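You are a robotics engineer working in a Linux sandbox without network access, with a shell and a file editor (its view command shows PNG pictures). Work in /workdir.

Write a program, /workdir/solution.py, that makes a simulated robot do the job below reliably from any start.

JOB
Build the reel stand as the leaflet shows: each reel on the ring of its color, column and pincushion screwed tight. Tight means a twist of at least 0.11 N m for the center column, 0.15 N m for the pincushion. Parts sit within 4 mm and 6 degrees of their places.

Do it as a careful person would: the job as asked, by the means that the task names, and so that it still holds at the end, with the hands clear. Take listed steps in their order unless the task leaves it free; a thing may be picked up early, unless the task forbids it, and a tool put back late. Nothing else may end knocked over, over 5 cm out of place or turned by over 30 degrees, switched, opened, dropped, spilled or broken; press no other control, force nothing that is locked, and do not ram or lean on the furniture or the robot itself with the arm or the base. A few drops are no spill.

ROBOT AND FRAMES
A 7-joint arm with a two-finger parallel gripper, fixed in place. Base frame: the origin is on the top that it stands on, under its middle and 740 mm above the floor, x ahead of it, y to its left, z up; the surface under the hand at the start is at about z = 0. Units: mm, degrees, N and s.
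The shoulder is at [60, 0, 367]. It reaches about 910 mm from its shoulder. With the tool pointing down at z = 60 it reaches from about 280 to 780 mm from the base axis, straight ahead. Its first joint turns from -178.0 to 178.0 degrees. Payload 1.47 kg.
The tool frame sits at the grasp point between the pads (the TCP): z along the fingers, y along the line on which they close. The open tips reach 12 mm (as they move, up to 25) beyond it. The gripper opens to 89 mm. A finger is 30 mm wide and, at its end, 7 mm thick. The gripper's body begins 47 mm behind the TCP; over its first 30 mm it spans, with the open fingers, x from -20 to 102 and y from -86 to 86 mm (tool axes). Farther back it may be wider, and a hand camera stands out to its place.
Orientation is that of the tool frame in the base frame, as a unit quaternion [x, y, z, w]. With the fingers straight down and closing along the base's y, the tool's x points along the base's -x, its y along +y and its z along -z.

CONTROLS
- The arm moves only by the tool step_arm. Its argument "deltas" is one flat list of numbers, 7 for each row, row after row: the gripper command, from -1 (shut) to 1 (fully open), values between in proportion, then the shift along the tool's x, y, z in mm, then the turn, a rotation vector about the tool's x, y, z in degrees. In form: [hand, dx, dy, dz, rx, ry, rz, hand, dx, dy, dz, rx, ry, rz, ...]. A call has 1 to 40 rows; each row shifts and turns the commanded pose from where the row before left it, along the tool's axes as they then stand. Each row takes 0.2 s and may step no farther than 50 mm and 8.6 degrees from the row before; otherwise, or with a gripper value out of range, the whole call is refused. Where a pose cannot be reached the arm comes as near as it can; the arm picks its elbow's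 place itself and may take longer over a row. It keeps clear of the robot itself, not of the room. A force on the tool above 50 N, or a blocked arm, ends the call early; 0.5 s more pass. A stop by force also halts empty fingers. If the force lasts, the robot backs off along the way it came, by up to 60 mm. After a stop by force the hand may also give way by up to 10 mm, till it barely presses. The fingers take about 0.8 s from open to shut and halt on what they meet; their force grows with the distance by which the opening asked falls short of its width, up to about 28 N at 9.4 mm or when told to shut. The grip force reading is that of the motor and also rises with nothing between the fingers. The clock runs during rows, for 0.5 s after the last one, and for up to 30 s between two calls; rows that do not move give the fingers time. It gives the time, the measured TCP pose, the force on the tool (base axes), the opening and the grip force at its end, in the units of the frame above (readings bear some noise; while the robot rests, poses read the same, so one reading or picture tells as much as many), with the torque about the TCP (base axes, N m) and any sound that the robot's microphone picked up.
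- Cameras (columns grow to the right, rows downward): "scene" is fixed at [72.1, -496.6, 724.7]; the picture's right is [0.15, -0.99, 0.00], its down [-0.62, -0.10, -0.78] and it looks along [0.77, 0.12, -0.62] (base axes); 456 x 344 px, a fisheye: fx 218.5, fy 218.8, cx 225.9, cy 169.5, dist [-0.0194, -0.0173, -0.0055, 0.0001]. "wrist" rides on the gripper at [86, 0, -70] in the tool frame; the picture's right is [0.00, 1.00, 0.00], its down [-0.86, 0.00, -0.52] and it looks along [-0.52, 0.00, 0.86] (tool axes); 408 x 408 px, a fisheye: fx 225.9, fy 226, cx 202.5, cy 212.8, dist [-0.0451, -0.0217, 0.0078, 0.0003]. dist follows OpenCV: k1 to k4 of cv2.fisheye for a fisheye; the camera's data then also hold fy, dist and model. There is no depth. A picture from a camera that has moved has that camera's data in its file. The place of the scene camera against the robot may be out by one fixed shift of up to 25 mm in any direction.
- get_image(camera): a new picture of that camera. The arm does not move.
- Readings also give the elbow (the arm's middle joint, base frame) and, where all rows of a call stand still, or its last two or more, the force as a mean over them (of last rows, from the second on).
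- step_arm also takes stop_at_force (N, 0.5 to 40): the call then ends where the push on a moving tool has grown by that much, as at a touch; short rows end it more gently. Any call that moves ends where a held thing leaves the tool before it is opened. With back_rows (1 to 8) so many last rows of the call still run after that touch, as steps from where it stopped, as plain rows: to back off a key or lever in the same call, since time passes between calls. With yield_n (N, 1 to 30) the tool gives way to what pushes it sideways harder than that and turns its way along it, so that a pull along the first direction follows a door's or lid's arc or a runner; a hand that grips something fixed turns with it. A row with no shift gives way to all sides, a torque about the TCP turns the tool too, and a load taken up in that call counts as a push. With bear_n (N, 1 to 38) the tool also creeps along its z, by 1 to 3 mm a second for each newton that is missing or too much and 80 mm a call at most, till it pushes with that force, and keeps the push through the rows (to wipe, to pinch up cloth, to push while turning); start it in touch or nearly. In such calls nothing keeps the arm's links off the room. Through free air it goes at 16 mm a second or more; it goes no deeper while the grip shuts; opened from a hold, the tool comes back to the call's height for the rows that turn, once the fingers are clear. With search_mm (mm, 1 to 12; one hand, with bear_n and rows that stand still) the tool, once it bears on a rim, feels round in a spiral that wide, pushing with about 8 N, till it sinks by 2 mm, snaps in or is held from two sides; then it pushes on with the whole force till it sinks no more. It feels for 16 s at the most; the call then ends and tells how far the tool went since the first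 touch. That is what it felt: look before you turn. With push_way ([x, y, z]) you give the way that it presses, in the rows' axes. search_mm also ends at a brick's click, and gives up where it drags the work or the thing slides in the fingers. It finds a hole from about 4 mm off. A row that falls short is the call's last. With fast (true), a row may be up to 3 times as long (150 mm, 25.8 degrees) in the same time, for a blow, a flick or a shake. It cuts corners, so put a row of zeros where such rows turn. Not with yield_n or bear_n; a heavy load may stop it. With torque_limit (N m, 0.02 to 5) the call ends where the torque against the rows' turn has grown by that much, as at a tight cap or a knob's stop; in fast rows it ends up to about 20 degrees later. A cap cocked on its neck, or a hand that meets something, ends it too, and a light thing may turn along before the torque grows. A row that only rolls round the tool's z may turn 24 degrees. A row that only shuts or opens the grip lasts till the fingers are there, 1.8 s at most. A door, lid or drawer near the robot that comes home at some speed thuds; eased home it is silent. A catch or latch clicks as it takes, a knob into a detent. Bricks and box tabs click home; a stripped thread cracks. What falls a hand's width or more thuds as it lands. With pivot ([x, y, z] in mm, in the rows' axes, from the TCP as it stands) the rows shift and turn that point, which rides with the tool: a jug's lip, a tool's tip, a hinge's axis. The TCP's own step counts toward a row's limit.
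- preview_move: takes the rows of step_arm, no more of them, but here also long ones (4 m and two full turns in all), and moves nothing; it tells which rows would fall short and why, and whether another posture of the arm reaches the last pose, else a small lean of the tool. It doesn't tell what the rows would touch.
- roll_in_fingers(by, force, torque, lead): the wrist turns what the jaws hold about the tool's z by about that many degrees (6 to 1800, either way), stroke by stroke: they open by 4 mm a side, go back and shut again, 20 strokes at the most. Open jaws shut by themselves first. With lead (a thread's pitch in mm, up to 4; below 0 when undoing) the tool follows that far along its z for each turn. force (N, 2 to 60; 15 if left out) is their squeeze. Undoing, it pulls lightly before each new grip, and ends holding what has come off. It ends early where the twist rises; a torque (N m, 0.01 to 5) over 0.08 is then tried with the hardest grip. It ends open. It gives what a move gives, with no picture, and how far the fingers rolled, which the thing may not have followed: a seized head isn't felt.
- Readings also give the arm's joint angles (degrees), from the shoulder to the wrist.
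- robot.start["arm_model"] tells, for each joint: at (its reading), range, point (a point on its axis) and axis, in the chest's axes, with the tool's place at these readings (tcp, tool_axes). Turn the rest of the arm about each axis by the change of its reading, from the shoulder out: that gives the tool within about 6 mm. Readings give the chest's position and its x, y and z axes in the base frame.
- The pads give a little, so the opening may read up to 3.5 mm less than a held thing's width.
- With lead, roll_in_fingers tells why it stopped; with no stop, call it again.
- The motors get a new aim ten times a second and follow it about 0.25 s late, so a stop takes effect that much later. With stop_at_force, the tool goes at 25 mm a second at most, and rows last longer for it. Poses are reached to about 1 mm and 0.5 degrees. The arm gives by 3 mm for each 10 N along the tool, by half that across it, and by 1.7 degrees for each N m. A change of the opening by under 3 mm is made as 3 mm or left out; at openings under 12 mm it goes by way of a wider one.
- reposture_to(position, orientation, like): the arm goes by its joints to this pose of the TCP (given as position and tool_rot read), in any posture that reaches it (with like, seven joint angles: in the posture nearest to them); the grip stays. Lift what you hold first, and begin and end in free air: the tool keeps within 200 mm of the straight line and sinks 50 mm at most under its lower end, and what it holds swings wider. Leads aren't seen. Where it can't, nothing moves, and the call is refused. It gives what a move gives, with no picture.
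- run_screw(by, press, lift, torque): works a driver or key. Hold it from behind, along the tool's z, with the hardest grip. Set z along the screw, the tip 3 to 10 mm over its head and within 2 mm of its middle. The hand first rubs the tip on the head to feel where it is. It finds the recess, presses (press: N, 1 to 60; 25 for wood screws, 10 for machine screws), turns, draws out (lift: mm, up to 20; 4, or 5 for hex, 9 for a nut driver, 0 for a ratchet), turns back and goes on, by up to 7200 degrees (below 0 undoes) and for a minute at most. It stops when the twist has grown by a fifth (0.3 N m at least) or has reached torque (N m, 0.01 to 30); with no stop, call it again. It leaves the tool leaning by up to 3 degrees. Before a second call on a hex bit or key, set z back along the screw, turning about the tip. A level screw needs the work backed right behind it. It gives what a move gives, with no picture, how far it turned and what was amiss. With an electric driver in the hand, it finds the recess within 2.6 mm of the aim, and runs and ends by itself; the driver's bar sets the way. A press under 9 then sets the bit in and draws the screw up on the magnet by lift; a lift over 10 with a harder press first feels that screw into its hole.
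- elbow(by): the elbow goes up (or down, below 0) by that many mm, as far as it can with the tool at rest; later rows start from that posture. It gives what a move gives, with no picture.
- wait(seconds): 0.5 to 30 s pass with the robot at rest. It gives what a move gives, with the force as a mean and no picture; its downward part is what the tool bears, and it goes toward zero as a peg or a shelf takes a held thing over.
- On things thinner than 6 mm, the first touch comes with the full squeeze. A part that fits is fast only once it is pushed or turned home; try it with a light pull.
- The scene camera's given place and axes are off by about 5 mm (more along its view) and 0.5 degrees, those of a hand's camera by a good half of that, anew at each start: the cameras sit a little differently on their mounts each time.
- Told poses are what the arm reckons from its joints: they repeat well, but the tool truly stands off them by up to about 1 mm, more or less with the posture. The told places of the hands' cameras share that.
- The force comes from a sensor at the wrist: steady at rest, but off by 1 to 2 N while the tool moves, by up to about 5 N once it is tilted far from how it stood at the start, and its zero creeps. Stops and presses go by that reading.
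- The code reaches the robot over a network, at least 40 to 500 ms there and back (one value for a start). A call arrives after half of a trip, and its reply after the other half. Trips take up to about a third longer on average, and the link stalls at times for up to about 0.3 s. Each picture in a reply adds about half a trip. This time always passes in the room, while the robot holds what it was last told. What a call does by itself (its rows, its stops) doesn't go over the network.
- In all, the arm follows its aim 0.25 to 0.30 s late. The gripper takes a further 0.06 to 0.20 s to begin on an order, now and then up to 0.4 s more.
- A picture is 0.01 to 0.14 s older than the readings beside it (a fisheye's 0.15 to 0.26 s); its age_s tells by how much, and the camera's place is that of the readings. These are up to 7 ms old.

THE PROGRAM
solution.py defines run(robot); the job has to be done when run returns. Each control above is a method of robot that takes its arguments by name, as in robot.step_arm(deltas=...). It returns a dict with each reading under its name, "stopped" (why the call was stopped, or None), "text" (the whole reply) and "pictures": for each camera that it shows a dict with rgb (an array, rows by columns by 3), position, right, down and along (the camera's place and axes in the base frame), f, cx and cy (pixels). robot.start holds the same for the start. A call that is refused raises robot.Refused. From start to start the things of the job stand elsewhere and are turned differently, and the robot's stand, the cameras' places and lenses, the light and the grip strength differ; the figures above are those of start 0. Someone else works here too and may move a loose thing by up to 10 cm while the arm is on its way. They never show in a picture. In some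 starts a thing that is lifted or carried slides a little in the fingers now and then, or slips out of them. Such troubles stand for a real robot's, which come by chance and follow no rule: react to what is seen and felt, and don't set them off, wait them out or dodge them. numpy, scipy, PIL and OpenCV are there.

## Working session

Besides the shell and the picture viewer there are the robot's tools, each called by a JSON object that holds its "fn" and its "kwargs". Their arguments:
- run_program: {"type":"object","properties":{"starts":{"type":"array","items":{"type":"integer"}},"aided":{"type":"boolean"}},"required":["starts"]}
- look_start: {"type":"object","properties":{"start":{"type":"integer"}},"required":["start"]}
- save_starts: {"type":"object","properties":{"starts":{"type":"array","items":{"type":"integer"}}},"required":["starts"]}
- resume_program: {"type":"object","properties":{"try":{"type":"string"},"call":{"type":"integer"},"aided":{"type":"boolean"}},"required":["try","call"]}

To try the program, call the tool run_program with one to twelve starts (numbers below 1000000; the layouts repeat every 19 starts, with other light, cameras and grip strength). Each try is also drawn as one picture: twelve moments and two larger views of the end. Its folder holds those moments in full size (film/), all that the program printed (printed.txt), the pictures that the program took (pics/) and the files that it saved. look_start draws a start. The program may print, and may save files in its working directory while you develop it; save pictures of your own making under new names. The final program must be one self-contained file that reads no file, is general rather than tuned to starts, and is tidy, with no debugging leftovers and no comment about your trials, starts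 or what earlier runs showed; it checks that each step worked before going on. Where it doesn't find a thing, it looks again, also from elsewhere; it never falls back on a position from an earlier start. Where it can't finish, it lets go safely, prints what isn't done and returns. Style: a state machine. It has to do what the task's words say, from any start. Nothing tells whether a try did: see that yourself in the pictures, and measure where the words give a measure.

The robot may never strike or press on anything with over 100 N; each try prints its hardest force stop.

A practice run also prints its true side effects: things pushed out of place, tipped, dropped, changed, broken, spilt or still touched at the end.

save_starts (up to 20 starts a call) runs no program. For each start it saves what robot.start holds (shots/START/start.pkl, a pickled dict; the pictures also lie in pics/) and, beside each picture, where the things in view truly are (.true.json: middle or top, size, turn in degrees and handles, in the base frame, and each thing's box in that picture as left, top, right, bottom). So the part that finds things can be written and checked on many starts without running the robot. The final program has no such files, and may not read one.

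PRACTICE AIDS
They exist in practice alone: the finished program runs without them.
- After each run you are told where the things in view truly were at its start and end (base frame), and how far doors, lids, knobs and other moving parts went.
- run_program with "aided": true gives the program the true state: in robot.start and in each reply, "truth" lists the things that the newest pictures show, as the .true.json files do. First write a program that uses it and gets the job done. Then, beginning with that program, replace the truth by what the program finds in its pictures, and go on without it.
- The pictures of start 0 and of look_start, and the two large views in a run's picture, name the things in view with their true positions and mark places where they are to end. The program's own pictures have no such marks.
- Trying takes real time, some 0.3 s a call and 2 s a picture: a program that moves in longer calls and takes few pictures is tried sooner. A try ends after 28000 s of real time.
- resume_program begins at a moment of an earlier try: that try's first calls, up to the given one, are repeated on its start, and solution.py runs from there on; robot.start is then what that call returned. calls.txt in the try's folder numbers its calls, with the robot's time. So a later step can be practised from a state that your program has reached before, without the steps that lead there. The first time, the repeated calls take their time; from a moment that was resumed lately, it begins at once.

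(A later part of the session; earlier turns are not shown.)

View /workdir/tmp/m.png

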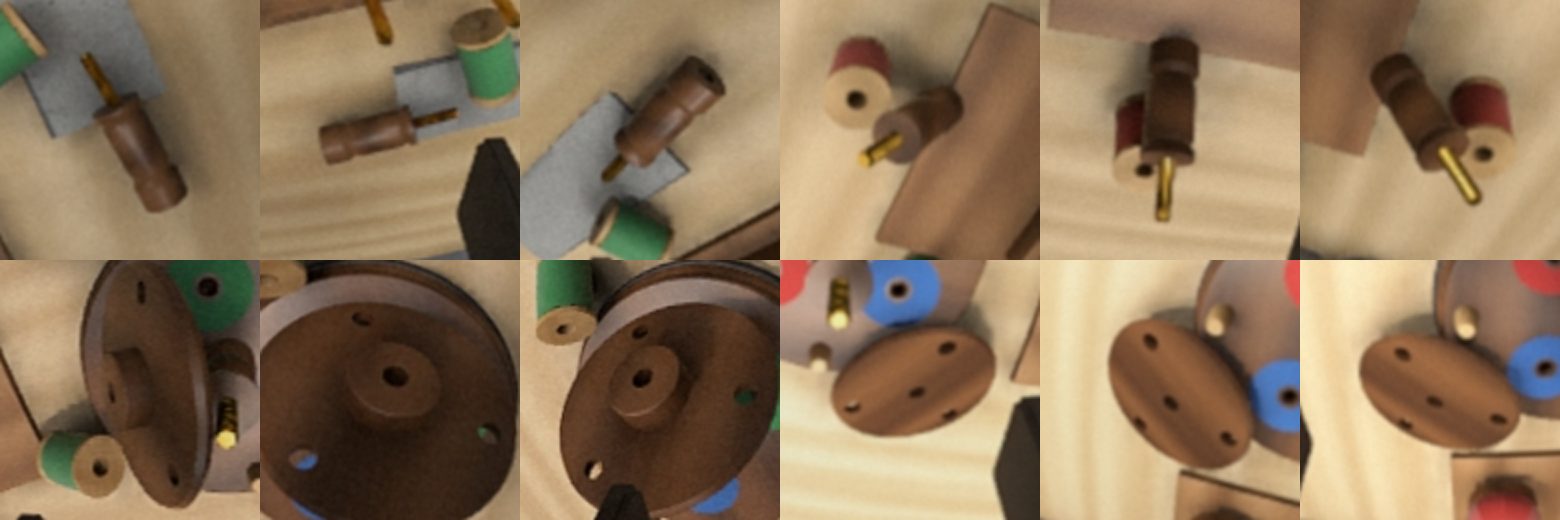

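```bash
cd /workdir && wc -l src/*.py && cat src/e_parts.py
```

```text
   105 src/a_head.py
   157 src/b_arm.py
   147 src/c_view.py
   206 src/d_shape.py
    76 src/e_parts.py
   213 src/f_find.py
   434 src/g_room.py
   649 src/h_job.py
  1987 total
# ---------------------------------------------------------------- the parts

RINGS = {GREEN: 41 * heading(0), RED: 41 * heading(120), BLUE: 41 * heading(240)}       # in the foot's frame
PEG = 65 * heading(180)
DECK = 26.2                                 # height of the foot's top
LEVELS = (0, 8, DECK)                       # table, board, foot

FOOT = Shape("foot", [(0, 0, 0), (83, 0, 0), (86, 4, 0), (84, 13, 0), (78.5, DECK, 0), (0, DECK, 0)],
             cue=(GREEN, RINGS[GREEN] + DECK * UP, 12), rests=[(0, 48, [0])], sure=0.8,
             discs=[(*at[:2], DECK, 22.4, tone) for tone, at in RINGS.items()], fold=1)
COLUMN = Shape("centre column",
               [(0, 0, BROWN), (12.9, 0, BROWN), (12.9, 13, BROWN), (11.6, 16, BROWN), (12.4, 22, BROWN),
                (12, 47, BROWN), (11, 54, BROWN), (12.9, 57.5, BROWN), (12.9, 61.5, BROWN),
                (3.3, 61.5, BRASS), (3.3, 90, BRASS), (0, 90, 0)],
               cue=(BRASS, 76 * UP, 4), sure=0.7,
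               rests=[(90, 40, LEVELS), (0, 1, LEVELS), (78, 30, [0]), (101, 30, [0])])
ROD = Shape("rod", [(0, 0, BRASS), (2, 0, BRASS), (3, 2, BRASS), (3, 85, BRASS), (2, 87, BRASS), (0, 87, 0)],
            cue=(BRASS, 44 * UP, 3), sure=0.42,
            rests=[(0, 1, [9]), (90, 60, LEVELS), (83, 60, [0]), (70, 60, [0])])
REELS = {tone: Shape(f"{name} reel",
                     [(0, 0, DARK), (5.1, 0, PALE), (17.2, 0, 0), (17.2, 3.5, 0), (16.4, 3.5, tone),
                      (16.4, 42.5, 0), (17.2, 42.5, 0), (17.2, 46, PALE), (5.1, 46, DARK), (0, 46, 0)],
                     cue=(tone, 23 * UP, 9), sure=0.75,
                     rests=[(0, 1, LEVELS), (90, 24, LEVELS),
                            (15, 8, [0]), (35, 12, [0]), (55, 16, [0]), (76, 20, [0])])
         for tone, name in ((GREEN, "green"), (RED, "red"), (BLUE, "blue"))}
THIMBLE = Shape("thimble", [(0, 0, 0), (9.8, 0, 0), (9, 3, 0), (7.7, 18, WHITE), (5.5, 21, WHITE), (0, 22, 0)],
                cue=(STEEL, 18 * UP, 4), sure=0.63,
                rests=[(0, 1, LEVELS), (97, 12, LEVELS), (180, 1, LEVELS)])
PLATE = Shape("top plate",
              [(0, 0, BROWN), (52.3, 0, BROWN), (52.3, 6, BROWN), (16.7, 6, BROWN), (16.7, 18, BROWN),
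               (4.4, 18, DARK), (0, 18, 0)],
              cue=(DARK, 6 * UP, 3), sure=0.75,
              rests=[(0, 8, (17, 8, 0)), (12, 12, (0, 8)), (25, 16, (0, 8))],
              discs=[(*at[:2], 6, 4.4, 0) for at in RINGS.values()], fold=3)
CUSHION = Shape("pincushion",
                [(0, 0, DARK), (3.8, 0, BROWN), (15, 0, BROWN), (26.3, 7.6, BROWN), (25.8, 17.5, RED),
                 (27.5, 22.5, RED), (27.5, 29.5, RED), (22.3, 38.3, RED), (5.8, 44.4, GREEN), (0, 45, 0)],
                cue=(RED, 28 * UP, 14), sure=0.8,
                rests=[(0, 1, LEVELS), *((tilt, 18, (0, 8)) for tilt in (15, 34, 60, 85, 120, 160)), (180, 1, LEVELS)])


class Step:
    """One part of the leaflet and how it is put on.

    Its bottom meets the stand at the height entry and ends at the height home, over spot. It is gripped at one
    of the heights grips, where it is width wide, with the hand leaning against its axis by lean at most. Its
    hole is felt for in steps of play. A match above seen tells that it is there. A screwed part rests on its
    thread at the height rest. It needs the twist tight, and is twisted up to firm, to the end of its thread."""

    def __init__(self, name, shape, spot, entry, home, grips, width, lean, play, seen,
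                 rest=None, lead=0.0, tight=0.0, firm=0.0):
        self.name, self.shape, self.spot, self.entry, self.home = name, shape, spot, entry, home
        self.grips, self.width, self.lean, self.play, self.seen = grips, width, lean, play, seen
        self.rest, self.lead, self.tight, self.firm = rest or home, lead, tight, firm
        self.failures, self.pickups, self.twist = 0, 0, 0.0
        self.lost = []                      # where the part last left the fingers


def leaflet_steps():
    """The steps in the order of the leaflet."""
    middle = np.zeros(3)
    return [Step("centre column", COLUMN, middle, entry=41, home=DECK, grips=(52, 42, 32), width=25.5, lean=0,
                 play=1.4, seen=0.5, rest=30, lead=1.5, tight=0.11, firm=0.36),
            *(Step(f"rod for the {REELS[tone].name}", ROD, at, entry=DECK, home=10, grips=(72, 80, 58, 44), width=6.1,
                   lean=90, play=1.5, seen=0.33) for tone, at in RINGS.items()),
            *(Step(REELS[tone].name, REELS[tone], at, entry=97, home=DECK, grips=(40, 30, 48), width=33.4,
                   lean=30, play=2.2, seen=0.6) for tone, at in RINGS.items()),
            Step("thimble", THIMBLE, PEG, entry=41, home=DECK, grips=(30, 22, 12, 3), width=17.9, lean=45,
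                 play=3.0, seen=0.31),
            Step("top plate", PLATE, middle, entry=116, home=86, grips=(32.5,), width=33.8, lean=0,
                 play=1.4, seen=0.48),
            Step("pincushion", CUSHION, middle, entry=116, home=104, grips=(28, 20), width=55.1, lean=0,
                 play=1.4, seen=0.55, rest=111.5, lead=1.25, tight=0.15, firm=0.28)]
```

```bash
cd /workdir && cat src/f_find.py
```

```text
# ---------------------------------------------------------------- finding things

SLIDING = [4, 4, 0.01, 0.003, 0.003, 4]     # slack of a thing that stands flat
FACETS = facets(THIMBLE)
HALO = np.array([cell for cell in combos(range(-7, 8), range(-7, 8), [0]) if length(cell) < 6.4])    # cells of 3 mm


def agreement(views, tone, points, caution=0.5):
    """The share of the views that show this tone at these points, as if some more views had not shown it."""
    total, seen = 0, caution
    for view in views:
        pixels = view.pixels(points)
        total, seen = total + sample(view.tones[tone], pixels), seen + sample(view.usable, pixels)
    return total / seen


def floor_plan(centre, reach, step):
    """A square grid of points on the table."""
    span = np.arange(-reach, reach + 1, step)
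    return combos(centre[0] + span, centre[1] + span, [0]).reshape(len(span), len(span), 3)


def edge_match(body, views, others=(), shifts=np.zeros((1, 3))):
    """How well the edges in the views follow a body's outline, up to 1, for each of some small shifts."""
    total, count = np.zeros(len(shifts)), 12
    for view in views:
        points, tangents = body.outline(view, others)
        pixels, normals = view.trace(points, tangents)
        doubled = np.stack([normals[:, 0] ** 2 - normals[:, 1] ** 2, 2 * normals.prod(1)], 1)
        grain = sample(view.grain, pixels + np.tensordot(shifts, view.pixel_rates(points), (1, 1)))
        total, count = total + (grain * doubled).sum((1, 2)), count + len(pixels)
    return total / count


def match(body, views, others=(), shifts=np.zeros((1, 3))):
    """How well the views show a body's edges and colours, from 0 to about 1, for each of some small shifts."""
    tones = {}
    for view in views:
        points, expected = body.surface(view, others)
        pixels = view.pixels(points) + np.tensordot(shifts, view.pixel_rates(points), (1, 1))
        for tone in set(expected):
            tones.setdefault(tone, []).append(sample(view.tones[tone], pixels[:, expected == tone]))
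    shares = {tone: np.hstack(found).mean(1) for tone, found in tones.items()}
    colour = (shares.get(body.shape.cue[0], 0) + np.mean(list(shares.values()) or [0], 0)) / 2
    return 0.75 * edge_match(body, views, others, shifts) + 0.45 * colour


def sheen_match(thimble, views, others, shifts):
    """The thimble is a mirror. Where it mirrors the table it hardly shows, but its other faces are grey and its
    mouth is dark. This tells how well those cover the grey that the views show around it, from 0 to about 1."""
    points, normals, areas = FACETS
    mouth, points, normals = points[:, 2] == 0, thimble.place + points @ thimble.frame.T, normals @ thimble.frame.T
    common, total = 0, 40
    for view in views:
        sights, moves = unit(view.eye - points), (shifts @ view.pixel_rates(thimble.middle))[:, None]
        facing = np.maximum((sights * normals).sum(1), 0)
        shown = areas * facing * np.maximum(ramp(2 * facing * normals[:, 2] - sights[:, 2], -0.1, 0.2), mouth)
        keep = shown > 0
        keep[keep] = thimble.in_sight(view, points[keep], others)
        grey, dark = (sample(view.tones[tone], view.pixels(points[keep]) + moves) for tone in (STEEL, HOLLOW))
        around = view.pixels(thimble.middle + 3 * HALO @ tipped(unit(view.eye - thimble.middle)).T)
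        common += (grey + mouth[keep] * (dark - 0.3) / 2) @ shown[keep]
        unseen = 1 - sample(view.usable, around + moves)
        total += shown[keep].sum() + 9 * (sample(view.tones[STEEL], around + moves) + 0.3 * unseen).sum(1)
    return 2 * common / total


def loose_match(body, views, others=(), shifts=np.zeros((1, 3))):
    """The match of a part that lies loose."""
    if body.shape is THIMBLE:
        return 0.75 * sheen_match(body, views, others, shifts) + 0.6 * edge_match(body, views, others, shifts)
    return match(body, views, others, shifts)


def best_views(views, point, count):
    """The nearest views that show a point."""
    return sorted((v for v in views if v.shows(point)), key=lambda v: length(v.eye - point))[:count]


def shown_twice(views, point):
    return len(best_views(views, point, 2)) > 1


def on_bare_top(views, points):
    """How well the views agree that these points lie on the table or on a board."""
    return np.minimum(1, agreement(views, TABLE, points) + agreement(views, BROWN, points))


def amid_three(peaks, radius):
    """How well each cell of a grid lies in the middle of three peaks that are evenly spaced on a circle."""
    peaks = cv2.dilate(peaks, np.ones((2, 2)))
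    best = np.full_like(peaks, -1)
    for first in range(0, 120, 5):
        shifts = (-radius * heading(first + np.array([0, 120, 240]))[:, :2]).round().astype(int)
        best = np.maximum(best, np.min([np.roll(peaks, shift, (0, 1)) for shift in shifts], 0))
    return blur(best, 0.8)


def seeds(shape, views, centre, reach, others):
    """Places where the views agree on the shape's cue, the best first."""
    tone, spot, size = shape.cue
    step = 3 if size < 6 else 6
    plan = floor_plan(centre, reach, step)
    ground = 0.2 + blur(on_bare_top(views, plan + 4 * UP), (shape.radius + 15) / step) ** 2
    levels = {round((level + heading(tilt) @ [spot[2], 0.8 * shape.radius, 0]) / 8) * 8
              for tilt, _, supports in shape.rests for level in supports}
    found = []
    for level in levels:
        share = agreement(views, tone, plan + level * UP, 3 if shape is THIMBLE else 0.5)
        near, far = blur(share, size / step * 0.7), blur(share, size / step * 3)
        peaks = near - 1.4 * far if shape is THIMBLE else (near - far) * ground     # much else in the room is grey
        if shape is PLATE:
            peaks = amid_three(peaks, 41 / step)
        for i, j in np.argwhere((peaks == cv2.dilate(peaks, np.ones((5, 5)))) & (peaks > 0.02)):
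            found.append((peaks[i, j], plan[i, j] + level * UP))
    places = []
    for _, place in sorted(found, key=lambda f: -f[0])[:300]:
        if all(length((place - p)[:2]) > 10 for p in places) and all(body.gap(place) > 2 for body in others):
            places.append(place)
    return places


def settle(body, views, others=()):
    """Fits a body that is roughly placed. One that stands upright keeps its height."""
    if body.shape is THIMBLE:
        for step in (2, 1, 0.5):
            shifts = step * combos(range(-2, 3), range(-2, 3), range(-2, 3) if body.tilt > 0.5 else [0])
            turned = [body.moved(0, 5 * step * k * UP) for k in (range(-2, 3) if 1 < body.tilt < 179 else [0])]
            scores = np.array([loose_match(b, views, others, shifts) for b in turned]) - 0.001 * length(shifts)
            k, j = np.unravel_index(scores.argmax(), scores.shape)
            body = turned[k].moved(shifts[j])
        return body
    if body.shape is PLATE:
        turned = [body.moved(0, spin * body.axis) for spin in range(0, 120, 6)]
        body = max(turned, key=lambda b: match(b, views, others)[0])
    for _ in range(2):
        body = fit(body, views, SLIDING if body.tilt < 0.5 and body.shape is not ROD else [4, 4, 2, 4, 4, 4], others)
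    return body


def seat_in_fingers(part, view, place, frame, others, sag):
    """The pose of a held part, which may have slid or turned. A turn about its own axis or a slide downward, or
    along sag (the way that was down before), is readily believed; any other change has to be plain to see."""
    slides = combos(np.arange(-9, 9.1, 1.5), [0], np.arange(-15, 24.1, 1.5)) @ frame.T
    spins = [spin * part.axis for spin in (np.arange(-16, 17, 2) if part.shape.fold else [0])]
    swings = [side * swing * frame[:, 1] for swing in (*range(3, 24, 3), *range(24, 61, 6)) for side in (-1, 1)]
    if part.shape is ROD:                   # so thin that it may even cant between the pads
        swings += [cant * np.cross(part.axis, frame[:, 1]) for cant in range(-10, 11) if abs(cant) > 1]
    lever = part.middle - place - 10 * frame[:, 2]
    turned = [part.moved((turn(spin) - np.eye(3)) @ lever, spin) for spin in spins + swings]
    swung = np.arange(len(turned))[:, None] >= len(spins)
    moved = swung | (length(slides) > 1.6)
    scores = np.array([match(body, [view], others, slides) for body in turned])
    odd = (swung | moved & (np.minimum(angle(slides, -UP), angle(slides, sag)) > 14)) * ramp(scores, 0.9, 0.75)
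    scores -= 0.002 * (length(slides) + length(np.array(spins + swings))[:, None]) * (1 + odd) + 0.04 * slides.any(1)
    scores -= odd * (0.03 + 0.012 * abs(slides @ unit(part.middle - view.eye)))
    slid = (scores - 0.08 - 0.15 * odd)[moved].max() > max(scores[~moved].max(), 0.15)
    k, j = np.unravel_index(np.where(moved == slid, scores, -1).argmax(), scores.shape)
    if scores[k, j] > 0.22:                 # a part that hardly shows is taken to sit as it did
        part = turned[k].moved(slides[j])
    if slid:
        return fit(part, [view], [0.3, 0.1, 0.4, 0.1, 0.3, 1], others, (3, 2, 2), frame)
    return fit(part, [view], [0.1, 0.1, 0.03, 0.02, 0.05, 1], others, (3, 2, 2), frame) if part.shape.fold else part


def search(shape, seed, views, others, rests):
    """The pose of a shape that best explains the views, with its cue near the seed, and its score."""
    span = np.arange(-12, 12.1, 3 if shape.radius > 5 else 2)
    tried = []
    for tilt, count, supports in rests:
        for yaw in np.arange(count) * 360 / count / (shape.fold if shape.fold and not tilt else 1):
            frame = turn(yaw * UP) @ turn([0, tilt, 0])
            body = Body(shape, seed - frame @ shape.cue[1], frame)
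            body = body.moved(-body.lowest * UP)
            for levels in [supports] if count > 1 else np.reshape(supports, (-1, 1)):
                shifts = combos(span, span, levels)
                scores = loose_match(body, views, shifts=shifts)
                tried.append((scores.max() + 0.03 * (not tilt), body.moved(shifts[scores.argmax()])))
    fitted = []
    for _, body in sorted(tried, key=lambda t: -t[0])[:3]:
        if body.tilt > 60:
            slides = np.outer(np.linspace(-0.5, 0.5, 31) * shape.height, body.axis * [1, 1, 0])
            body = body.moved(slides[loose_match(body, views, others, slides).argmax()])
        body = settle(body, views, others)
        below, ring = body.middle * [1, 1, 0] + 4 * UP, heading(np.arange(0, 360, 15))
        bare = on_bare_top(views, below + (shape.radius + 22) * ring).mean()
        doubt = (body.lowest < -5) + 0.02 * (body.tilt > 3) + 0.3 * ramp(bare, 0.4, 0.1)
        if shape is THIMBLE:
            doubt += agreement(views, STEEL, below + 22 * ring).mean() + 0.25 * (not shown_twice(views, body.middle))
        fitted.append((loose_match(body, views, others)[0] - doubt, body))
    return max(fitted, key=lambda f: f[0])


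def find(shape, views, centre, reach, others=(), wanted=1):
    """The best matches of a shape within reach of a centre, with their scores. Its usual way to lie is tried first."""
    places, found = seeds(shape, views, centre, reach, others)[:4 + 3 * wanted], []
    for rests in (shape.rests[:1], shape.rests):
        for seed in places:
            sure = [body for score, body in found if score > shape.sure]
            if len(sure) < wanted and all(body.gap(seed) > 8 for body in sure) and best_views(views, seed, 1):
                score, body = search(shape, seed, best_views(views, seed, 4), others, rests)
                if all(other.gap(body.middle) > -0.6 * body.gap(body.middle) for other in others):
                    found.append((score, body))
    found.sort(key=lambda f: -f[0])
    return [f for k, f in enumerate(found) if all(f[1].gap(better.middle) > 3 for _, better in found[:k])]


def likely(found, least, wanted=1):
    """The best of these matches, if they score enough. The thimble is easily mistaken, so a close second counts."""
    return [body for k, (score, body) in enumerate(found)
            if score > least and (k < wanted or body.shape is THIMBLE and score > found[0][0] - 0.1)]
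```

```bash
cd /workdir && cat src/h_job.py | head -340
```

```text
# ---------------------------------------------------------------- the job

NUDGES = [(0, 0), (0, 0), (1, 0), (-1, 0), (0, 1), (0, -1), (2, 0), (-2, 0),       # where a hole is felt for
          (1.2, 1.2), (-1.2, -1.2), (1.2, -1.2), (-1.2, 1.2)]
AROUND = [(0, -230), (0, 230), (0, 0), (-200, -300), (-200, 300),                  # where a part is looked for,
          (0, 480), (0, -480), (220, 200), (-250, 0)]                              # in the foot's frame
LONG = 50                                   # a part that goes on farther than this runs down a rod
STRAIGHT = 13.5                             # a wrist that is bent less than this is nearly straight
PATIENCE = 10                               # failures in one step before the job is given up


class Job:
    """The state machine. Each state is a method that returns the next one."""

    def __init__(self, robot):
        self.robot, self.arm = robot, Arm(robot)
        self.room, self.steps = Room(self.arm.chain, robot.start["pictures"]["scene"]["position"]), leaflet_steps()
        self.mount = np.zeros(6)            # the wrist camera's shift and turn on its mount
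        self.hue = None                     # the hue of the table top in its pictures
        self.floor = HIGH                   # the height above which the hand travels
        self.views = []                     # the views that the next state builds on
        self.part = self.held = None        # the part in work: on the table, and in the tool frame
        self.sag = UP                       # which way was down, in the tool frame, when it was last seen there
        self.purpose, self.misses = FIT, 0  # what it is picked up for, and how often the fingers did not get it
        self.haunts, self.blanks = [], []   # where the part is still to be sought, and where it was not

    def run(self):
        state = self.find_foot
        while state:
            try:
                state = state()
            except Exception as trouble:    # a refused call or a fit that breaks down is a failure like any other
                state = None if state == self.park else self.note(trouble)
        print(f"Not done: {', '.join(step.name for step in self.steps)}." if self.steps else "The reel stand is built.")

    @property
    def step(self):
        return self.steps[0]

    def note(self, trouble):
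        """Counts a failure and picks the state that deals with it."""
        if not self.steps:
            print(f"The last look at the stand failed: {trouble}.")
            return self.park
        print(f"{self.step.name}: {trouble}")
        self.step.failures += 1
        if self.step.failures < PATIENCE:
            return self.recover
        return self.give_up if self.step.failures < PATIENCE + 4 else self.park

    # -- moving and looking

    def go(self, place, frame, like):
        """Rises, swings over and sinks to a pose, feeling for what may be in the way."""
        arm, room = self.arm, self.room
        room.failed.append((place, frame))
        hand, pads = hand_points(arm.width, self.held)
        above = np.clip(self.floor - (place + hand @ frame.T)[:, 2].min(), 0, 50) * UP
        joints = arm.chain.inverse((place + above)[None], frame[None], like[None])[0][0]
        try:
            way = room.route(arm.joints, joints, hand, pads, self.floor)
        except Trouble:                     # more ways are open from a posture that looks down on this place
            via = room.vantage(arm.place * [1, 1, 0], 200, self.floor, [], arm.joints, self.held, arm.width)[2]
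            way = np.vstack([room.route(*leg, hand, pads, self.floor) for leg in ((arm.joints, via), (via, joints))])
        arm.swing(way)
        if not arm.near(place, frame) and arm.feel(place, 7, 5, frame):
            raise Trouble(f"the hand did not get there ({arm.stopped})")
        room.failed.pop()

    def snap(self):
        """A view from where the hand is, once it is at rest."""
        self.arm.rest()
        return View(self.robot.get_image(camera="wrist")["pictures"]["wrist"], self.arm.width, self.mount, self.hue)

    def inspect(self, target, count, distance=170, screened=True):
        """Views of a place from several sides."""
        arm, views = self.arm, []
        if not self.held and arm.hand < 1:
            arm.rise(CRUISE + 50)
            arm.grip(OPEN)
        for _ in range(count):
            earlier = [view.eye for view in views]
            self.go(*self.room.vantage(target, distance, self.floor, earlier, arm.joints, self.held, arm.width))
            views.append(self.snap().cut_out(self.room.screens) if screened else self.snap())
        return views

    def refit_stand(self, views, others=()):
        """Brings the stand's pose up to date; false if it is no longer there."""
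        others, stand = [*others, *self.room.loose], self.room.stand
        stand = fit(stand, views, [2, 2, 0.01, 0.003, 0.003, 2], others, (4, 2, 2))
        if match(stand, views, others)[0] < (0.42 if len(views) > 1 else 0.3):
            return False
        self.room.stand = stand
        return True

    def leaning(self, rod, views, others):
        """A rod in its hole in the foot, leaning as the views show it."""
        foot = self.room.stand.foot
        holes = [foot.place + foot.frame @ at + 10 * UP for at in RINGS.values()]
        hole = min(holes, key=lambda hole: length(hole - rod.place))
        leans = [Body(ROD, hole, turn(lean)) for lean in combos(*[np.arange(-6, 7, 1.5)] * 2, [0]) if length(lean) < 7]
        rod = max(leans, key=lambda body: match(body, views, others)[0] - 0.01 * body.tilt)
        return fit(rod, views, [0.3, 0.3, 0.05, 0.5, 0.5, 0.01], others, (2, 2))

    def refit_rods(self, views):
        """Brings the lean of the rods in the foot up to date."""
        parts = self.room.stand.parts
        self.room.stand = Stand([self.leaning(part, views, [other for other in parts if other is not part])
                                 if part.shape is ROD else part for part in parts])

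    def refind_stand(self):
        """Finds the stand again after it was moved."""
        stand = self.room.stand
        views = self.inspect(stand.middle, 3, 300)
        span = combos(np.arange(-12, 13, 3), np.arange(-12, 13, 3), [0])
        tried = [stand] + [stand.moved(foot.middle - stand.middle, turn_between(stand.foot.frame, foot.frame))
                           for _, foot in find(FOOT, views, stand.middle, 200, wanted=2)]
        tried = [s.moved(span[match(s, views, (), span).argmax()]) for s in tried]
        self.room.stand = max((fit(s, views, SLIDING) for s in tried), key=lambda s: match(s, views)[0])
        if not self.refit_stand(views):
            raise Trouble("the stand is not to be seen")

    def spot(self, shape, views, centre, reach, wanted=1):
        """The best matches of a shape between the things that are known."""
        return find(shape, views, centre, reach, self.room.bodies() + self.room.screens, wanted)

    def look_around(self, body, views):
        """Notes a part as loose if the views show it near the place where it was missed."""
        for score, found in self.spot(body.shape, views, body.middle, 130)[:1]:
            if score > 0.8 * body.shape.sure:
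                self.room.loose.append(found)

    def refit_loose(self, views, centre):
        """Brings the poses of the loose parts near a centre up to date, and forgets those that are gone."""
        room = self.room
        for body in [b for b in room.loose if length(b.middle - centre) < 170 and shown_twice(views, b.middle)]:
            room.loose.remove(body)
            others, near = room.bodies(), best_views(views, body.middle, 3)
            settled = settle(body, near, others)
            if loose_match(settled, near, others)[0] > 0.65 * body.shape.sure:
                room.loose.append(settled)
            else:
                self.look_around(body, views)

    def in_hand(self):
        """The held part where it now is."""
        return self.held.carried(self.arm.place, self.arm.frame)

    def refit_held(self, view):
        """Finds how the part sits in the fingers, and returns it where it now is."""
        arm = self.arm
        if arm.width < self.step.width - 4:
            raise Trouble("it slipped out of the fingers")
        part = seat_in_fingers(self.in_hand(), view, arm.place, arm.frame, self.room.stand.parts, arm.frame @ self.sag)
        self.held, self.sag = part.within(arm.place, arm.frame), -UP @ arm.frame
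        return part

    def hold_at(self, goal, shift=0):
        """The hand's pose that puts the held part at a goal."""
        frame = goal.frame @ self.held.frame.T
        return goal.place + shift - frame @ self.held.place, frame

    def let_go(self):
        """Opens the fingers and draws them back."""
        arm = self.arm
        self.held = None
        arm.grip(max(self.step.width + 9, arm.width))
        arm.follow([(arm.place - 50 * arm.frame[:, 2], arm.aim[1])], 12)

    # -- states: getting to know the table

    def find_foot(self):
        """Looks down from a fan of high poses till the foot and the leaflet are found."""
        arm, room = self.arm, self.room
        around = bearing(arm.place - SHOULDER)
        yaws = [yaw for yaw in around % 30 + np.arange(-150, 121, 30) if abs(yaw) < 125]
        room.stand, room.leaflet, room.walls, self.floor = None, None, [], HIGH
        self.hue = table_hue([self.robot.start["pictures"]["wrist"]["rgb"], *(view.rgb for view in self.views)])
        arm.rise(HIGH - 40)
        self.views = [self.snap()]
        if abs(arm.joints[0] - around) > 20:
            arm.swing(arm.chain.raised(np.linspace(arm.joints, [around, -10, 0, 130, 0, 58, 0], 5)[1:], HIGH - 20))
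        while yaws:
            yaw = min(yaws, key=lambda a: abs(a - around) + 0.2 * abs(a))
            yaws.remove(yaw)
            legs = int(abs(yaw - arm.joints[0]) / 32) + 1
            arm.swing([lookout(a) for a in np.linspace(arm.joints[0], yaw, legs + 1)[1:]])
            self.views.append(self.snap())
            if len(self.views) > 2 and not room.stand:
                for score, foot in find(FOOT, self.views, SHOULDER, 760)[:1]:
                    if score > FOOT.sure and shown_twice(self.views, foot.top):
                        room.stand, around = Stand([foot]), bearing(foot.place + 170 * foot.frame[:, 0] - SHOULDER)
                        across = foot.frame[:, 1]
                        yaws = [a for a in yaws if abs((SHOULDER + 400 * heading(a) - foot.place) @ across) < 570]
            if len(self.views) > 3 and room.stand:
                leaflet = find_leaflet(self.views, room.stand.middle * [1, 1, 0])
                enough = 0.6 if any(abs(a - around) < 60 for a in yaws) else 0.4
                if edge_match(leaflet, self.views)[0] > enough and shown_twice(self.views, leaflet.front):
                    room.leaflet = leaflet
                    room.fence()
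                    break
        if not room.leaflet:
            raise Trouble(f"the {'leaflet' if room.stand else 'foot'} is not to be seen")
        self.floor = CRUISE
        return self.measure_foot

    def measure_foot(self):
        """Close views of the foot give its pose, the camera's seat on its mount and the leaflet's edge."""
        room, foot = self.room, self.room.stand.foot
        near = self.inspect(foot.top, 4, screened=False)
        if match(settle(foot, near), near)[0] < 0.6:
            raise Trouble("the foot is not where it was")
        foot = settle(foot, near)
        wide = [view for view in self.views if match(settle(foot, [view]), [view])[0] > 0.7]
        self.mount, foot, error = calibrate(foot, near + wide, self.mount)
        if error > 0.45:
            raise Trouble("the views of the foot do not agree")
        room.stand, self.views = Stand([foot]), near + self.views
        for view in self.views:
            view.remount(self.mount)
        self.views += self.inspect(room.leaflet.front, 1, 260, screened=False)
        room.leaflet = room.leaflet.fitted(self.views)
        room.fence()
        return self.survey

    def survey(self):
        """Finds the parts on both sides of the foot, and the bare places on the table."""
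        room, foot = self.room, self.room.stand.foot
        views = [view.cut_out(room.screens) for view in self.views]
        for side in (-230, 230):
            views += self.inspect(foot.place + side * foot.frame[:, 1], 3, 300)
        room.loose = []
        for shape in (CUSHION, PLATE, *REELS.values(), ROD, COLUMN, THIMBLE):
            wanted = 3 if shape is ROD else 1
            room.loose += likely(self.spot(shape, views, foot.place, 500, wanted), 0.65 * shape.sure, wanted)
        rods = np.array([body.place for body in room.loose if body.shape is ROD and body.tilt < 10]).reshape(-1, 3)
        if len(rods) > 1:
            row = max((a - b for a in rods for b in rods), key=length)
            half = [min(length(row), 100) / 2 + 28, 14, 16]
            room.rack = Box(rods.mean(0) * [1, 1, 0] + 16 * UP, half, turn(bearing(row) * UP))
        room.ground = Ground(views, foot.place)
        return self.begin_step

    # -- states: fetching a part

    def begin_step(self):
        """Starts the search for the part of the next step afresh."""
        if not self.steps:
            return self.review
        foot = self.room.stand.foot
        self.haunts, self.blanks = self.step.lost + [foot.place + foot.frame @ [x, y, 0] for x, y in AROUND], []
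        return self.locate

    def locate(self):
        """Looks closely at the place where the part is thought to be."""
        room, shape = self.room, self.step.shape
        guesses = [body for body in room.loose if body.shape is shape]
        if not guesses:
            return self.seek
        distances = [length(body.middle - room.stand.middle) for body in guesses]
        guess = guesses[np.argmin([far + 9 * body.tilt * (far > 100) for body, far in zip(guesses, distances)])]
        try:
            views = self.views = self.inspect(guess.middle, 3)
        except Trouble:
            if self.step.failures < 2:
                raise
            room.loose.remove(guess)        # a guess that cannot be looked at must not hold up the search
            self.blanks.append(guess.middle)
            return self.locate
        room.loose.remove(guess)
        self.refit_loose(views, guess.middle)
        if length(guess.middle - room.stand.middle) < 190 and not self.refit_stand(views):
            self.refind_stand()
        for score, self.part in self.spot(shape, views, guess.middle, 130)[:1]:
            moved = length(self.part.middle - guess.middle)
            if score > shape.sure * (0.9 - 0.03 * self.step.failures - 0.25 * ramp(moved, 8, 4)):
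                room.loose.append(self.part)
                return self.pick if moved < 45 else self.locate
        self.blanks.append(guess.middle)
        if len(self.blanks) == 1:
            self.haunts.insert(0, guess.middle * [1, 1, 0])
        return self.locate

    def seek(self):
        """Searches the next piece of the table for the part."""
        room, shape = self.room, self.step.shape
        if not self.haunts:
            raise Trouble("it is not to be seen")
        centre = self.haunts.pop(0)
        try:
            views = self.inspect(centre, 3, 260)
        except Trouble:
            return self.seek
        fresh = [(score, body) for score, body in self.spot(shape, views, centre, 300, 2)
                 if all(length(body.middle - blank) > 20 for blank in self.blanks)]
        room.loose += likely(fresh, shape.sure * (0.65 - 0.03 * self.step.failures))
        return self.locate

    def pick(self):
        """Takes the part, after a last look that it is still there."""
        arm, room, step = self.arm, self.room, self.step
        if step.pickups > 2 * PATIENCE:
            raise Trouble("it does not come to lie well")
        plan = room.plan(self.part, step, self.views, arm.joints) if self.misses < 2 else None
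        if not plan:
            return self.drag
        grasp, self.purpose, way_out = plan
        if self.purpose == SHIFT and step.pickups:
            room.ground.shun(self.part.middle)
        arm.grip(grasp.opening)
        ahead = grasp.frame[:, 2]
        self.go(grasp.place - 45 * ahead, grasp.frame, grasp.joints)
        view, others = self.snap(), room.bodies(self.part)
        seen = fit(self.part, [view], [0.5, 0.5, 0.01, 0.003, 0.003, 0.3], others)
        place = grasp.place + seen.middle - self.part.middle
        enough = step.seen / (1.5 + step.failures)
        if loose_match(seen, [view], others)[0] < enough or length(place - grasp.place) > 3.5:
            raise Trouble("it has moved")
        room.failed.append((grasp.place, grasp.frame))
        self.misses += 1
        low = step.shape is ROD and self.part.tilt > 60     # so low that the tips have to go right down beside it
        if arm.feel(place - 2 * low * UP, 4, 4, grasp.frame):
            if length(arm.place - place) > 12:
                raise Trouble("the fingers met something above it")
            if not low:
                arm.move(arm.place - (1.5 + tip_reach(step.width) - tip_reach(grasp.opening)) * ahead)
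        arm.grip(0)
        if abs(arm.width - step.width) > 3:
            arm.grip(grasp.opening)
            raise Trouble("the fingers missed it")
        self.held = between_pads(grasp.held.carried(place, grasp.frame).within(arm.place, arm.frame))
        self.sag, self.misses, step.pickups = -UP @ arm.frame, 0, step.pickups + 1
        room.loose = [body for body in room.loose if body.shape is not step.shape or
                      step.shape is ROD and body is not self.part]
        room.failed.pop()
        if way_out.any():
            arm.move(arm.place + way_out, step=6)
        arm.rise(arm.place[2] + (95 if PLINTH.gap(arm.place) < 150 else 35), 10)
        return self.insert if self.purpose == FIT else self.set_down
```

```bash
cd /workdir && cat src/h_job.py | tail -n +341; cat tmp/t123.py
```

```text
    def drag(self):
        """Draws a part that the fingers cannot get round toward the open, with their shut tips on its top."""
        arm, self.misses = self.arm, 0
        self.step.pickups += 1
        if self.part.shape is ROD and self.part.tilt < 10:
            raise Trouble("the hand cannot get at it")
        place, frame, joints, shift = self.room.tug(self.part, arm.joints)
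        arm.grip(0)
        self.go(place + 25 * UP, frame, joints)
        if arm.feel(place - 6 * UP, 2.5, 1.5) and arm.place[2] < place[2] + 6:
            arm.follow([(arm.place + shift, frame)], 2.0, bear_n=4, push_way=(-UP @ frame).tolist())
        arm.rise(arm.place[2] + 40, 10)
        return self.locate

    def set_down(self):
        """Puts the part on a free spot, from where it can be taken better."""
        arm, room, step = self.arm, self.room, self.step
        self.refit_held(self.snap())
        for purpose, frame in ((self.purpose, arm.frame), (SHIFT, tool_frame(0, 0))):
            goals = room.goals(purpose, step, self.held, arm.place, frame)
            cost, goal, place, frame, joints = room.placings(self.held, step.width, goals, arm.joints)
            if cost < np.inf:
                break
        else:
            raise Trouble("there is no room to put it down")
        self.go(place + 35 * UP, frame, joints)
        self.refit_held(self.snap())
        place, frame = self.hold_at(goal)
        arm.move(place + 25 * UP, frame)
        if not arm.feel(place - 25 * UP, 2.5, 1.5) or arm.place[2] > place[2] + 12 + 3 * step.failures:
            room.ground.shun(goal.middle)
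            raise Trouble("the spot is no bare table")
        part = self.in_hand()
        room.loose.append(part.moved(-part.lowest * UP))
        arm.move(arm.place + 0.5 * UP)
        self.let_go()
        return self.locate

    # -- states: putting a part on

    def gauge(self, goal):
        """A rod that has slid along its length looks much the same, so its end is felt for beside its hole."""
        arm = self.arm
        place, _ = self.hold_at(goal, 10 * unit((goal.place - self.room.stand.foot.place) * [1, 1, 0]))
        arm.move(place + (arm.place[2] - place[2]) * UP)
        if arm.feel(place, 3, 2):
            rod = self.in_hand()
            self.held = rod.moved((DECK - rod.place[2]) * rod.axis).within(arm.place, arm.frame)
        arm.rise(arm.place[2] + 15)

    def line_up(self, seat, height, nudge):
        """Brings the held part over its seat (given on the foot) by sight. Returns the seat and the way from it
        to where the part enters."""
        arm, room = self.arm, self.room
        for _ in range(3):
            view = self.snap()
            part = self.refit_held(view)
            if not self.refit_stand([view], [part]):
                self.refind_stand()
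                raise Trouble("the stand has moved")
            goal, mouth = seat.carried(room.stand.foot.place, room.stand.foot.frame), np.zeros(3)
            for rod in room.stand.parts:
                if rod.shape is ROD and seat.shape in REELS.values() and length((rod.place - goal.place)[:2]) < 10:
                    mouth = (rod.top - goal.place) * [1, 1, 0]
            place, frame = self.hold_at(goal, mouth + nudge + (height - goal.place[2]) * UP)
            done = length((place - arm.place)[:2]) < 1.5 and abs(place[2] - arm.place[2]) < 3
            if arm.feel(place, 4, 4, frame):
                raise Trouble("it touched too early")
            if done:
                break
        return goal, mouth + nudge

    def lower(self, goal, mouth):
        """Lowers the held part from over its mouth toward its goal. Where it sticks halfway, it is shifted
        a little, or turned if it has more holes than one."""
        arm, step = self.arm, self.step
        depth, spins = step.entry - step.rest, (2.5, -2.5, 5, -5, 0, 0, 3.5, -3.5, 7, -7)
        legs = [mouth + (depth - 12) * UP, 0.7 * mouth + 20 * UP] if depth > LONG else []
        end, frame = self.hold_at(goal, (0 if legs else mouth) - 3 * UP)
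        if not any(arm.feel(self.hold_at(goal, leg)[0], 3, 3) for leg in legs):
            arm.feel(end, 3, 2)
        for k, spin in enumerate(spins):
            above = self.in_hand().place[2] - step.rest
            if not 4 < above < depth - 14:
                break
            turned = goal.moved(0, spin * UP * bool(step.shape.fold))
            way = heading(137 * k)
            place, twisted = self.hold_at(turned, 2.5 * way if legs else mouth + 0.2 * min(k, 4) * way)
            arm.move(arm.place + 2 * UP)
            arm.move(place + (above + 2) * UP, twisted)
            if not arm.feel(place + (above - 6) * UP, 3, 2):
                arm.feel(end, 3, 2, frame)

    def insert(self):
        """Lowers the part onto its seat; where it lands on a rim, tries again close by."""
        arm, room, step = self.arm, self.room, self.step
        depth, highest, taken = step.entry - step.rest, -np.inf, self.held.axis
        for attempt, nudge in enumerate(NUDGES):
            if attempt and depth > LONG:
                views = self.inspect(room.stand.foot.place + 85 * UP, 2)
                self.refit_stand(views)
                self.refit_rods(views)
            gauging = step.shape is ROD and (attempt + bool(step.failures)) % 2
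            if not attempt or depth > LONG or gauging:
                cost, goal, place, frame, joints = room.placings(self.held, step.width, room.seats(step), arm.joints)
                if cost == np.inf:
                    raise Trouble("the hand has no room at the stand")
                seat = goal.within(room.stand.foot.place, room.stand.foot.frame)
                self.go(place + (depth + 40) * UP, frame, joints)
                if gauging:
                    self.gauge(goal)
            across = unit(frame[:, 1] * [1, 1, 0])
            offset = step.play * (nudge[0] * np.cross(UP, across) + nudge[1] * across)
            goal, mouth = self.line_up(seat, step.entry + 12, offset)
            off_axis = angle(self.held.axis, -UP) > 4 or abs(self.held.place[0]) > 3
            if angle(self.held.axis, taken) > 15 or step.lead and off_axis:
                raise Trouble("it sits askew in the fingers")
            self.lower(goal, mouth)
            touched = arm.stopped
            above = self.refit_held(self.snap()).place[2] - step.rest
            if above < min(4, depth / 2) or above < min(7, highest - 0.8 * depth):
                arm.move(arm.place + 0.5 * UP)
                if step.lead:
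                    return self.screw
                self.let_go()
                return self.check
            highest = max(highest, above)
            arm.feel(arm.place + (depth + 12 - above) * UP, 8, 4)
            if not touched:
                raise Trouble("the hand does not get down there")
        raise Trouble("it does not go on")

    def centre_on_screw(self, back=0, height=None):
        """Opens the fingers and sets the hand on the axis of the stand, rolled back by some degrees."""
        arm = self.arm
        height = height or arm.place[2]
        arm.grip(self.step.width + 9)
        frame = tipped(-arm.frame[:, 2]).T @ arm.frame @ turn(-back * UP)
        arm.follow([(self.room.stand.foot.place + height * UP, frame)])

    def screw(self):
        """Runs the part down its thread, a few strokes at a time, till the twist rises."""
        arm, step = self.arm, self.step
        self.held, turns = None, (step.rest - step.home) / step.lead + 2
        if abs(arm.joints[5]) < STRAIGHT:
            return self.screw_by_strokes
        for by in [120] + [360] * int(turns + 0.5):
            arm.read(self.robot.roll_in_fingers(by=by, force=20, torque=0.13, lead=step.lead))
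            if length((arm.place - self.room.stand.middle)[:2]) > 6:
                raise Trouble("the hand has drawn the stand aside")
            stopped = arm.stopped
            self.centre_on_screw()
            if stopped and by > 120:
                break
        return self.tighten

    def screw_by_strokes(self):
        """With the wrist nearly straight the hand does not keep its place while it rolls,
        so it is set on the axis anew for each quarter turn."""
        arm, step = self.arm, self.step
        height = arm.place[2]
        for stroke in range(int(4 * (step.rest - step.home) / step.lead) + 10):
            self.centre_on_screw(90 * (arm.joints[6] > 0), height)
            arm.grip(step.width - 4)
            goal = self.room.stand.foot.place + (height - step.lead / 4) * UP
            if not arm.follow([(goal, arm.aim[1] @ turn(90 * UP))], torque_limit=0.13) and stroke:
                break
        return self.tighten

    def tighten(self):
        """Twists with the hardest grip till the part comes to a firm stop, and reads the twist at the wrist."""
        arm, step = self.arm, self.step
        for _ in range(3):
            self.centre_on_screw(back=70 * (arm.joints[6] > 100))
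            slack, twists = arm.twist, []
            arm.grip(0)
            if abs(arm.width - step.width) > 4:
                raise Trouble("the fingers missed it")
            for _ in range(32):
                arm.follow([(arm.aim[0], arm.aim[1] @ turn(0.8 * UP))])
                twists.append(slack - arm.twist)
                if arm.stopped or twists[-1] > step.firm:
                    break
            step.twist = max(twists)
            if step.twist > min(step.firm, 2.4 * step.tight):
                break
        self.let_go()
        return self.check

    def seated(self, seat, views):
        """The part of this step, fitted to the views near its seat."""
        step, others = self.step, self.room.stand.parts
        if step.shape is ROD:
            return self.leaning(seat, views, others)
        rises = np.outer(np.arange(0, step.rest - step.home + 1), UP)
        spin = max(range(-15, 16) if step.shape.fold else [0], key=lambda s: match(seat.moved(0, s * UP), views)[0])
        part = seat.moved(rises[match(seat, views, others, rises).argmax()], spin * UP)
        for _ in range(2):
            part = fit(part, views, [1, 1, 0.7, 0.5, 0.5, 0.1], others)
        return part

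    def check(self):
        """Looks whether the part of this step sits at its place."""
        room, step = self.room, self.step
        views = self.inspect(room.home(step).middle, 2)
        if not self.refit_stand(views, [room.home(step)]):
            self.refind_stand()
            return self.check
        seat = room.home(step)
        part = self.seated(seat, views)
        off, spin = part.place - seat.place, turn_between(seat.frame, part.frame)[2] * bool(step.shape.fold)
        if match(part, views, room.stand.parts)[0] < step.seen or length(off[:2]) > 3.8 or part.tilt > 8:
            print(f"{step.name}: not at its place")
            self.look_around(seat, views)
            step.failures += 1
            return self.begin_step if step.failures < PATIENCE else self.give_up
        if abs(spin) > 2.5 + step.failures // 3 or step.lead and (off[2] > 3 or step.twist < 1.15 * step.tight):
            self.part = part
            return self.take_up
        print(f"{step.name}: in place, {length(off):.1f} mm and {part.tilt:.1f} degrees off"
              + f", tightened with {step.twist:.2f} N m" * bool(step.lead))
        room.stand = Stand(room.stand.parts + [part if step.shape is ROD else seat])
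        if PLATE not in [body.shape for body in room.stand.parts]:
            self.refit_rods(views)
        room.loose = [body for body in room.loose if body.shape is not step.shape or step.shape is ROD]
        room.failed = []
        self.steps.pop(0)
        return self.begin_step

    def take_up(self):
        """Goes back to a part that is on the stand, but not yet tight or not square with the foot."""
        arm, room, step, part = self.arm, self.room, self.step, self.part
        step.failures += 1
        if step.failures >= PATIENCE:
            return self.give_up
        held, seat = Body(step.shape, step.grips[0] * UP, turn([180, 0, 0])), room.home(step)
        seats = [seat.moved((part.place[2] - step.home) * UP, spin * UP) for spin in range(0, 360, 20)]
        cost, _, place, frame, joints = room.placings(held, step.width, seats, arm.joints)
        if cost == np.inf:
            raise Trouble("the hand has no room at the stand")
        arm.grip(step.width + 15)
        self.go(place + 70 * UP, frame, joints)
        if arm.feel(place, 4, 4):
            raise Trouble("the fingers met something above it")
        if step.lead:
            return self.screw
        arm.grip(0)
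        arm.follow([(arm.aim[0], turn(turn_between(part.frame, seat.frame)[2] * UP) @ arm.aim[1])], swing=1.5)
        self.let_go()
        return self.check

    # -- states: trouble and the end

    def recover(self):
        """Gets clear after a failure and goes on from what is found."""
        arm, room, step = self.arm, self.room, self.step
        if not room.ground:
            return self.find_foot
        arm.rest(2)
        if self.held and arm.width > step.width - 4:
            room.failed.append((arm.place, arm.frame))
            arm.rise(min(arm.place[2] + 30, 200), 10)
            if self.purpose == FIT and (step.failures % 2 or step.shape is ROD):
                return self.insert
            self.purpose = STAND_UP if step.failures % 4 < 3 else SHIFT
            return self.set_down
        if self.held:
            step.lost, step.pickups = [arm.place * [1, 1, 0]], 0
        dropped, self.held = self.held, None
        if arm.place[2] < CRUISE + 60:
            self.let_go()
        if length((arm.place - room.stand.middle)[:2]) < 110 and (dropped or step.lead or step.shape is PLATE):
            step.failures -= 1
            return self.check
        if dropped and step.shape is ROD:   # there may be other rods at hand, but this one may lie in their way
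            self.begin_step()
            return self.seek
        return self.begin_step

    def review(self):
        """A last look at the whole stand."""
        stand = self.room.stand
        views = self.inspect(stand.middle + 50 * UP, 4, 200)
        self.refit_stand(views)
        for part in self.room.stand.parts[1:]:
            others = self.room.bodies(part)
            if part.shape not in (ROD, COLUMN) and match(part, views, others)[0] < 0.5 * part.shape.sure:
                print(f"The {part.shape.name} no longer shows at its place.")
        return self.park

    def give_up(self):
        """Puts down what is held: on a free spot or, failing that, on what lies below."""
        arm, step = self.arm, self.step
        if self.held and arm.width > step.width - 4:
            self.purpose = SHIFT if step.failures % 2 else STAND_UP
            if step.failures < PATIENCE + 3:
                self.set_down()
            elif arm.feel(arm.place * [1, 1, 0], 3, 4):
                self.let_go()
        return self.park

    def park(self):
        """Takes the hand up and clear of the things."""
        self.arm.rise(HIGH - 40)
        return None


def run(robot):
    Job(robot).run()
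exec(open('/workdir/dev/replay.py').read())
out=[]
for run,a,b,p in (('065_start214',284,296,[612,-32,15]),('065_start213',128,139,[597,-200,47]),('065_start216',901,1000,[432,17,76]),('065_start215',658,700,[320,-189,14])):
    P=pictures(run); ims=[]
    for n in sorted(P):
        if a<n<=b and len(ims)<3:
            pic,w,place,frame,tr=P[n]; v=View(pic,w,mount_of(run),np.array([.135,-.24])); u=v.pixels(np.array(p,float))
            if not v.shows(np.array(p,float)): continue
            im=cv2.getRectSubPix(np.ascontiguousarray(pic['rgb']),(130,130),(float(u[0]),float(u[1]))); ims.append(cv2.resize(im,None,fx=2,fy=2,interpolation=cv2.INTER_CUBIC))
    while len(ims)<3: ims.append(np.zeros((260,260,3),np.uint8))
    out.append(np.hstack(ims))
im=np.vstack([np.hstack(out[:2]),np.hstack(out[2:])]); cv2.imwrite('/workdir/tmp/m.png',im[...,::-1])
```

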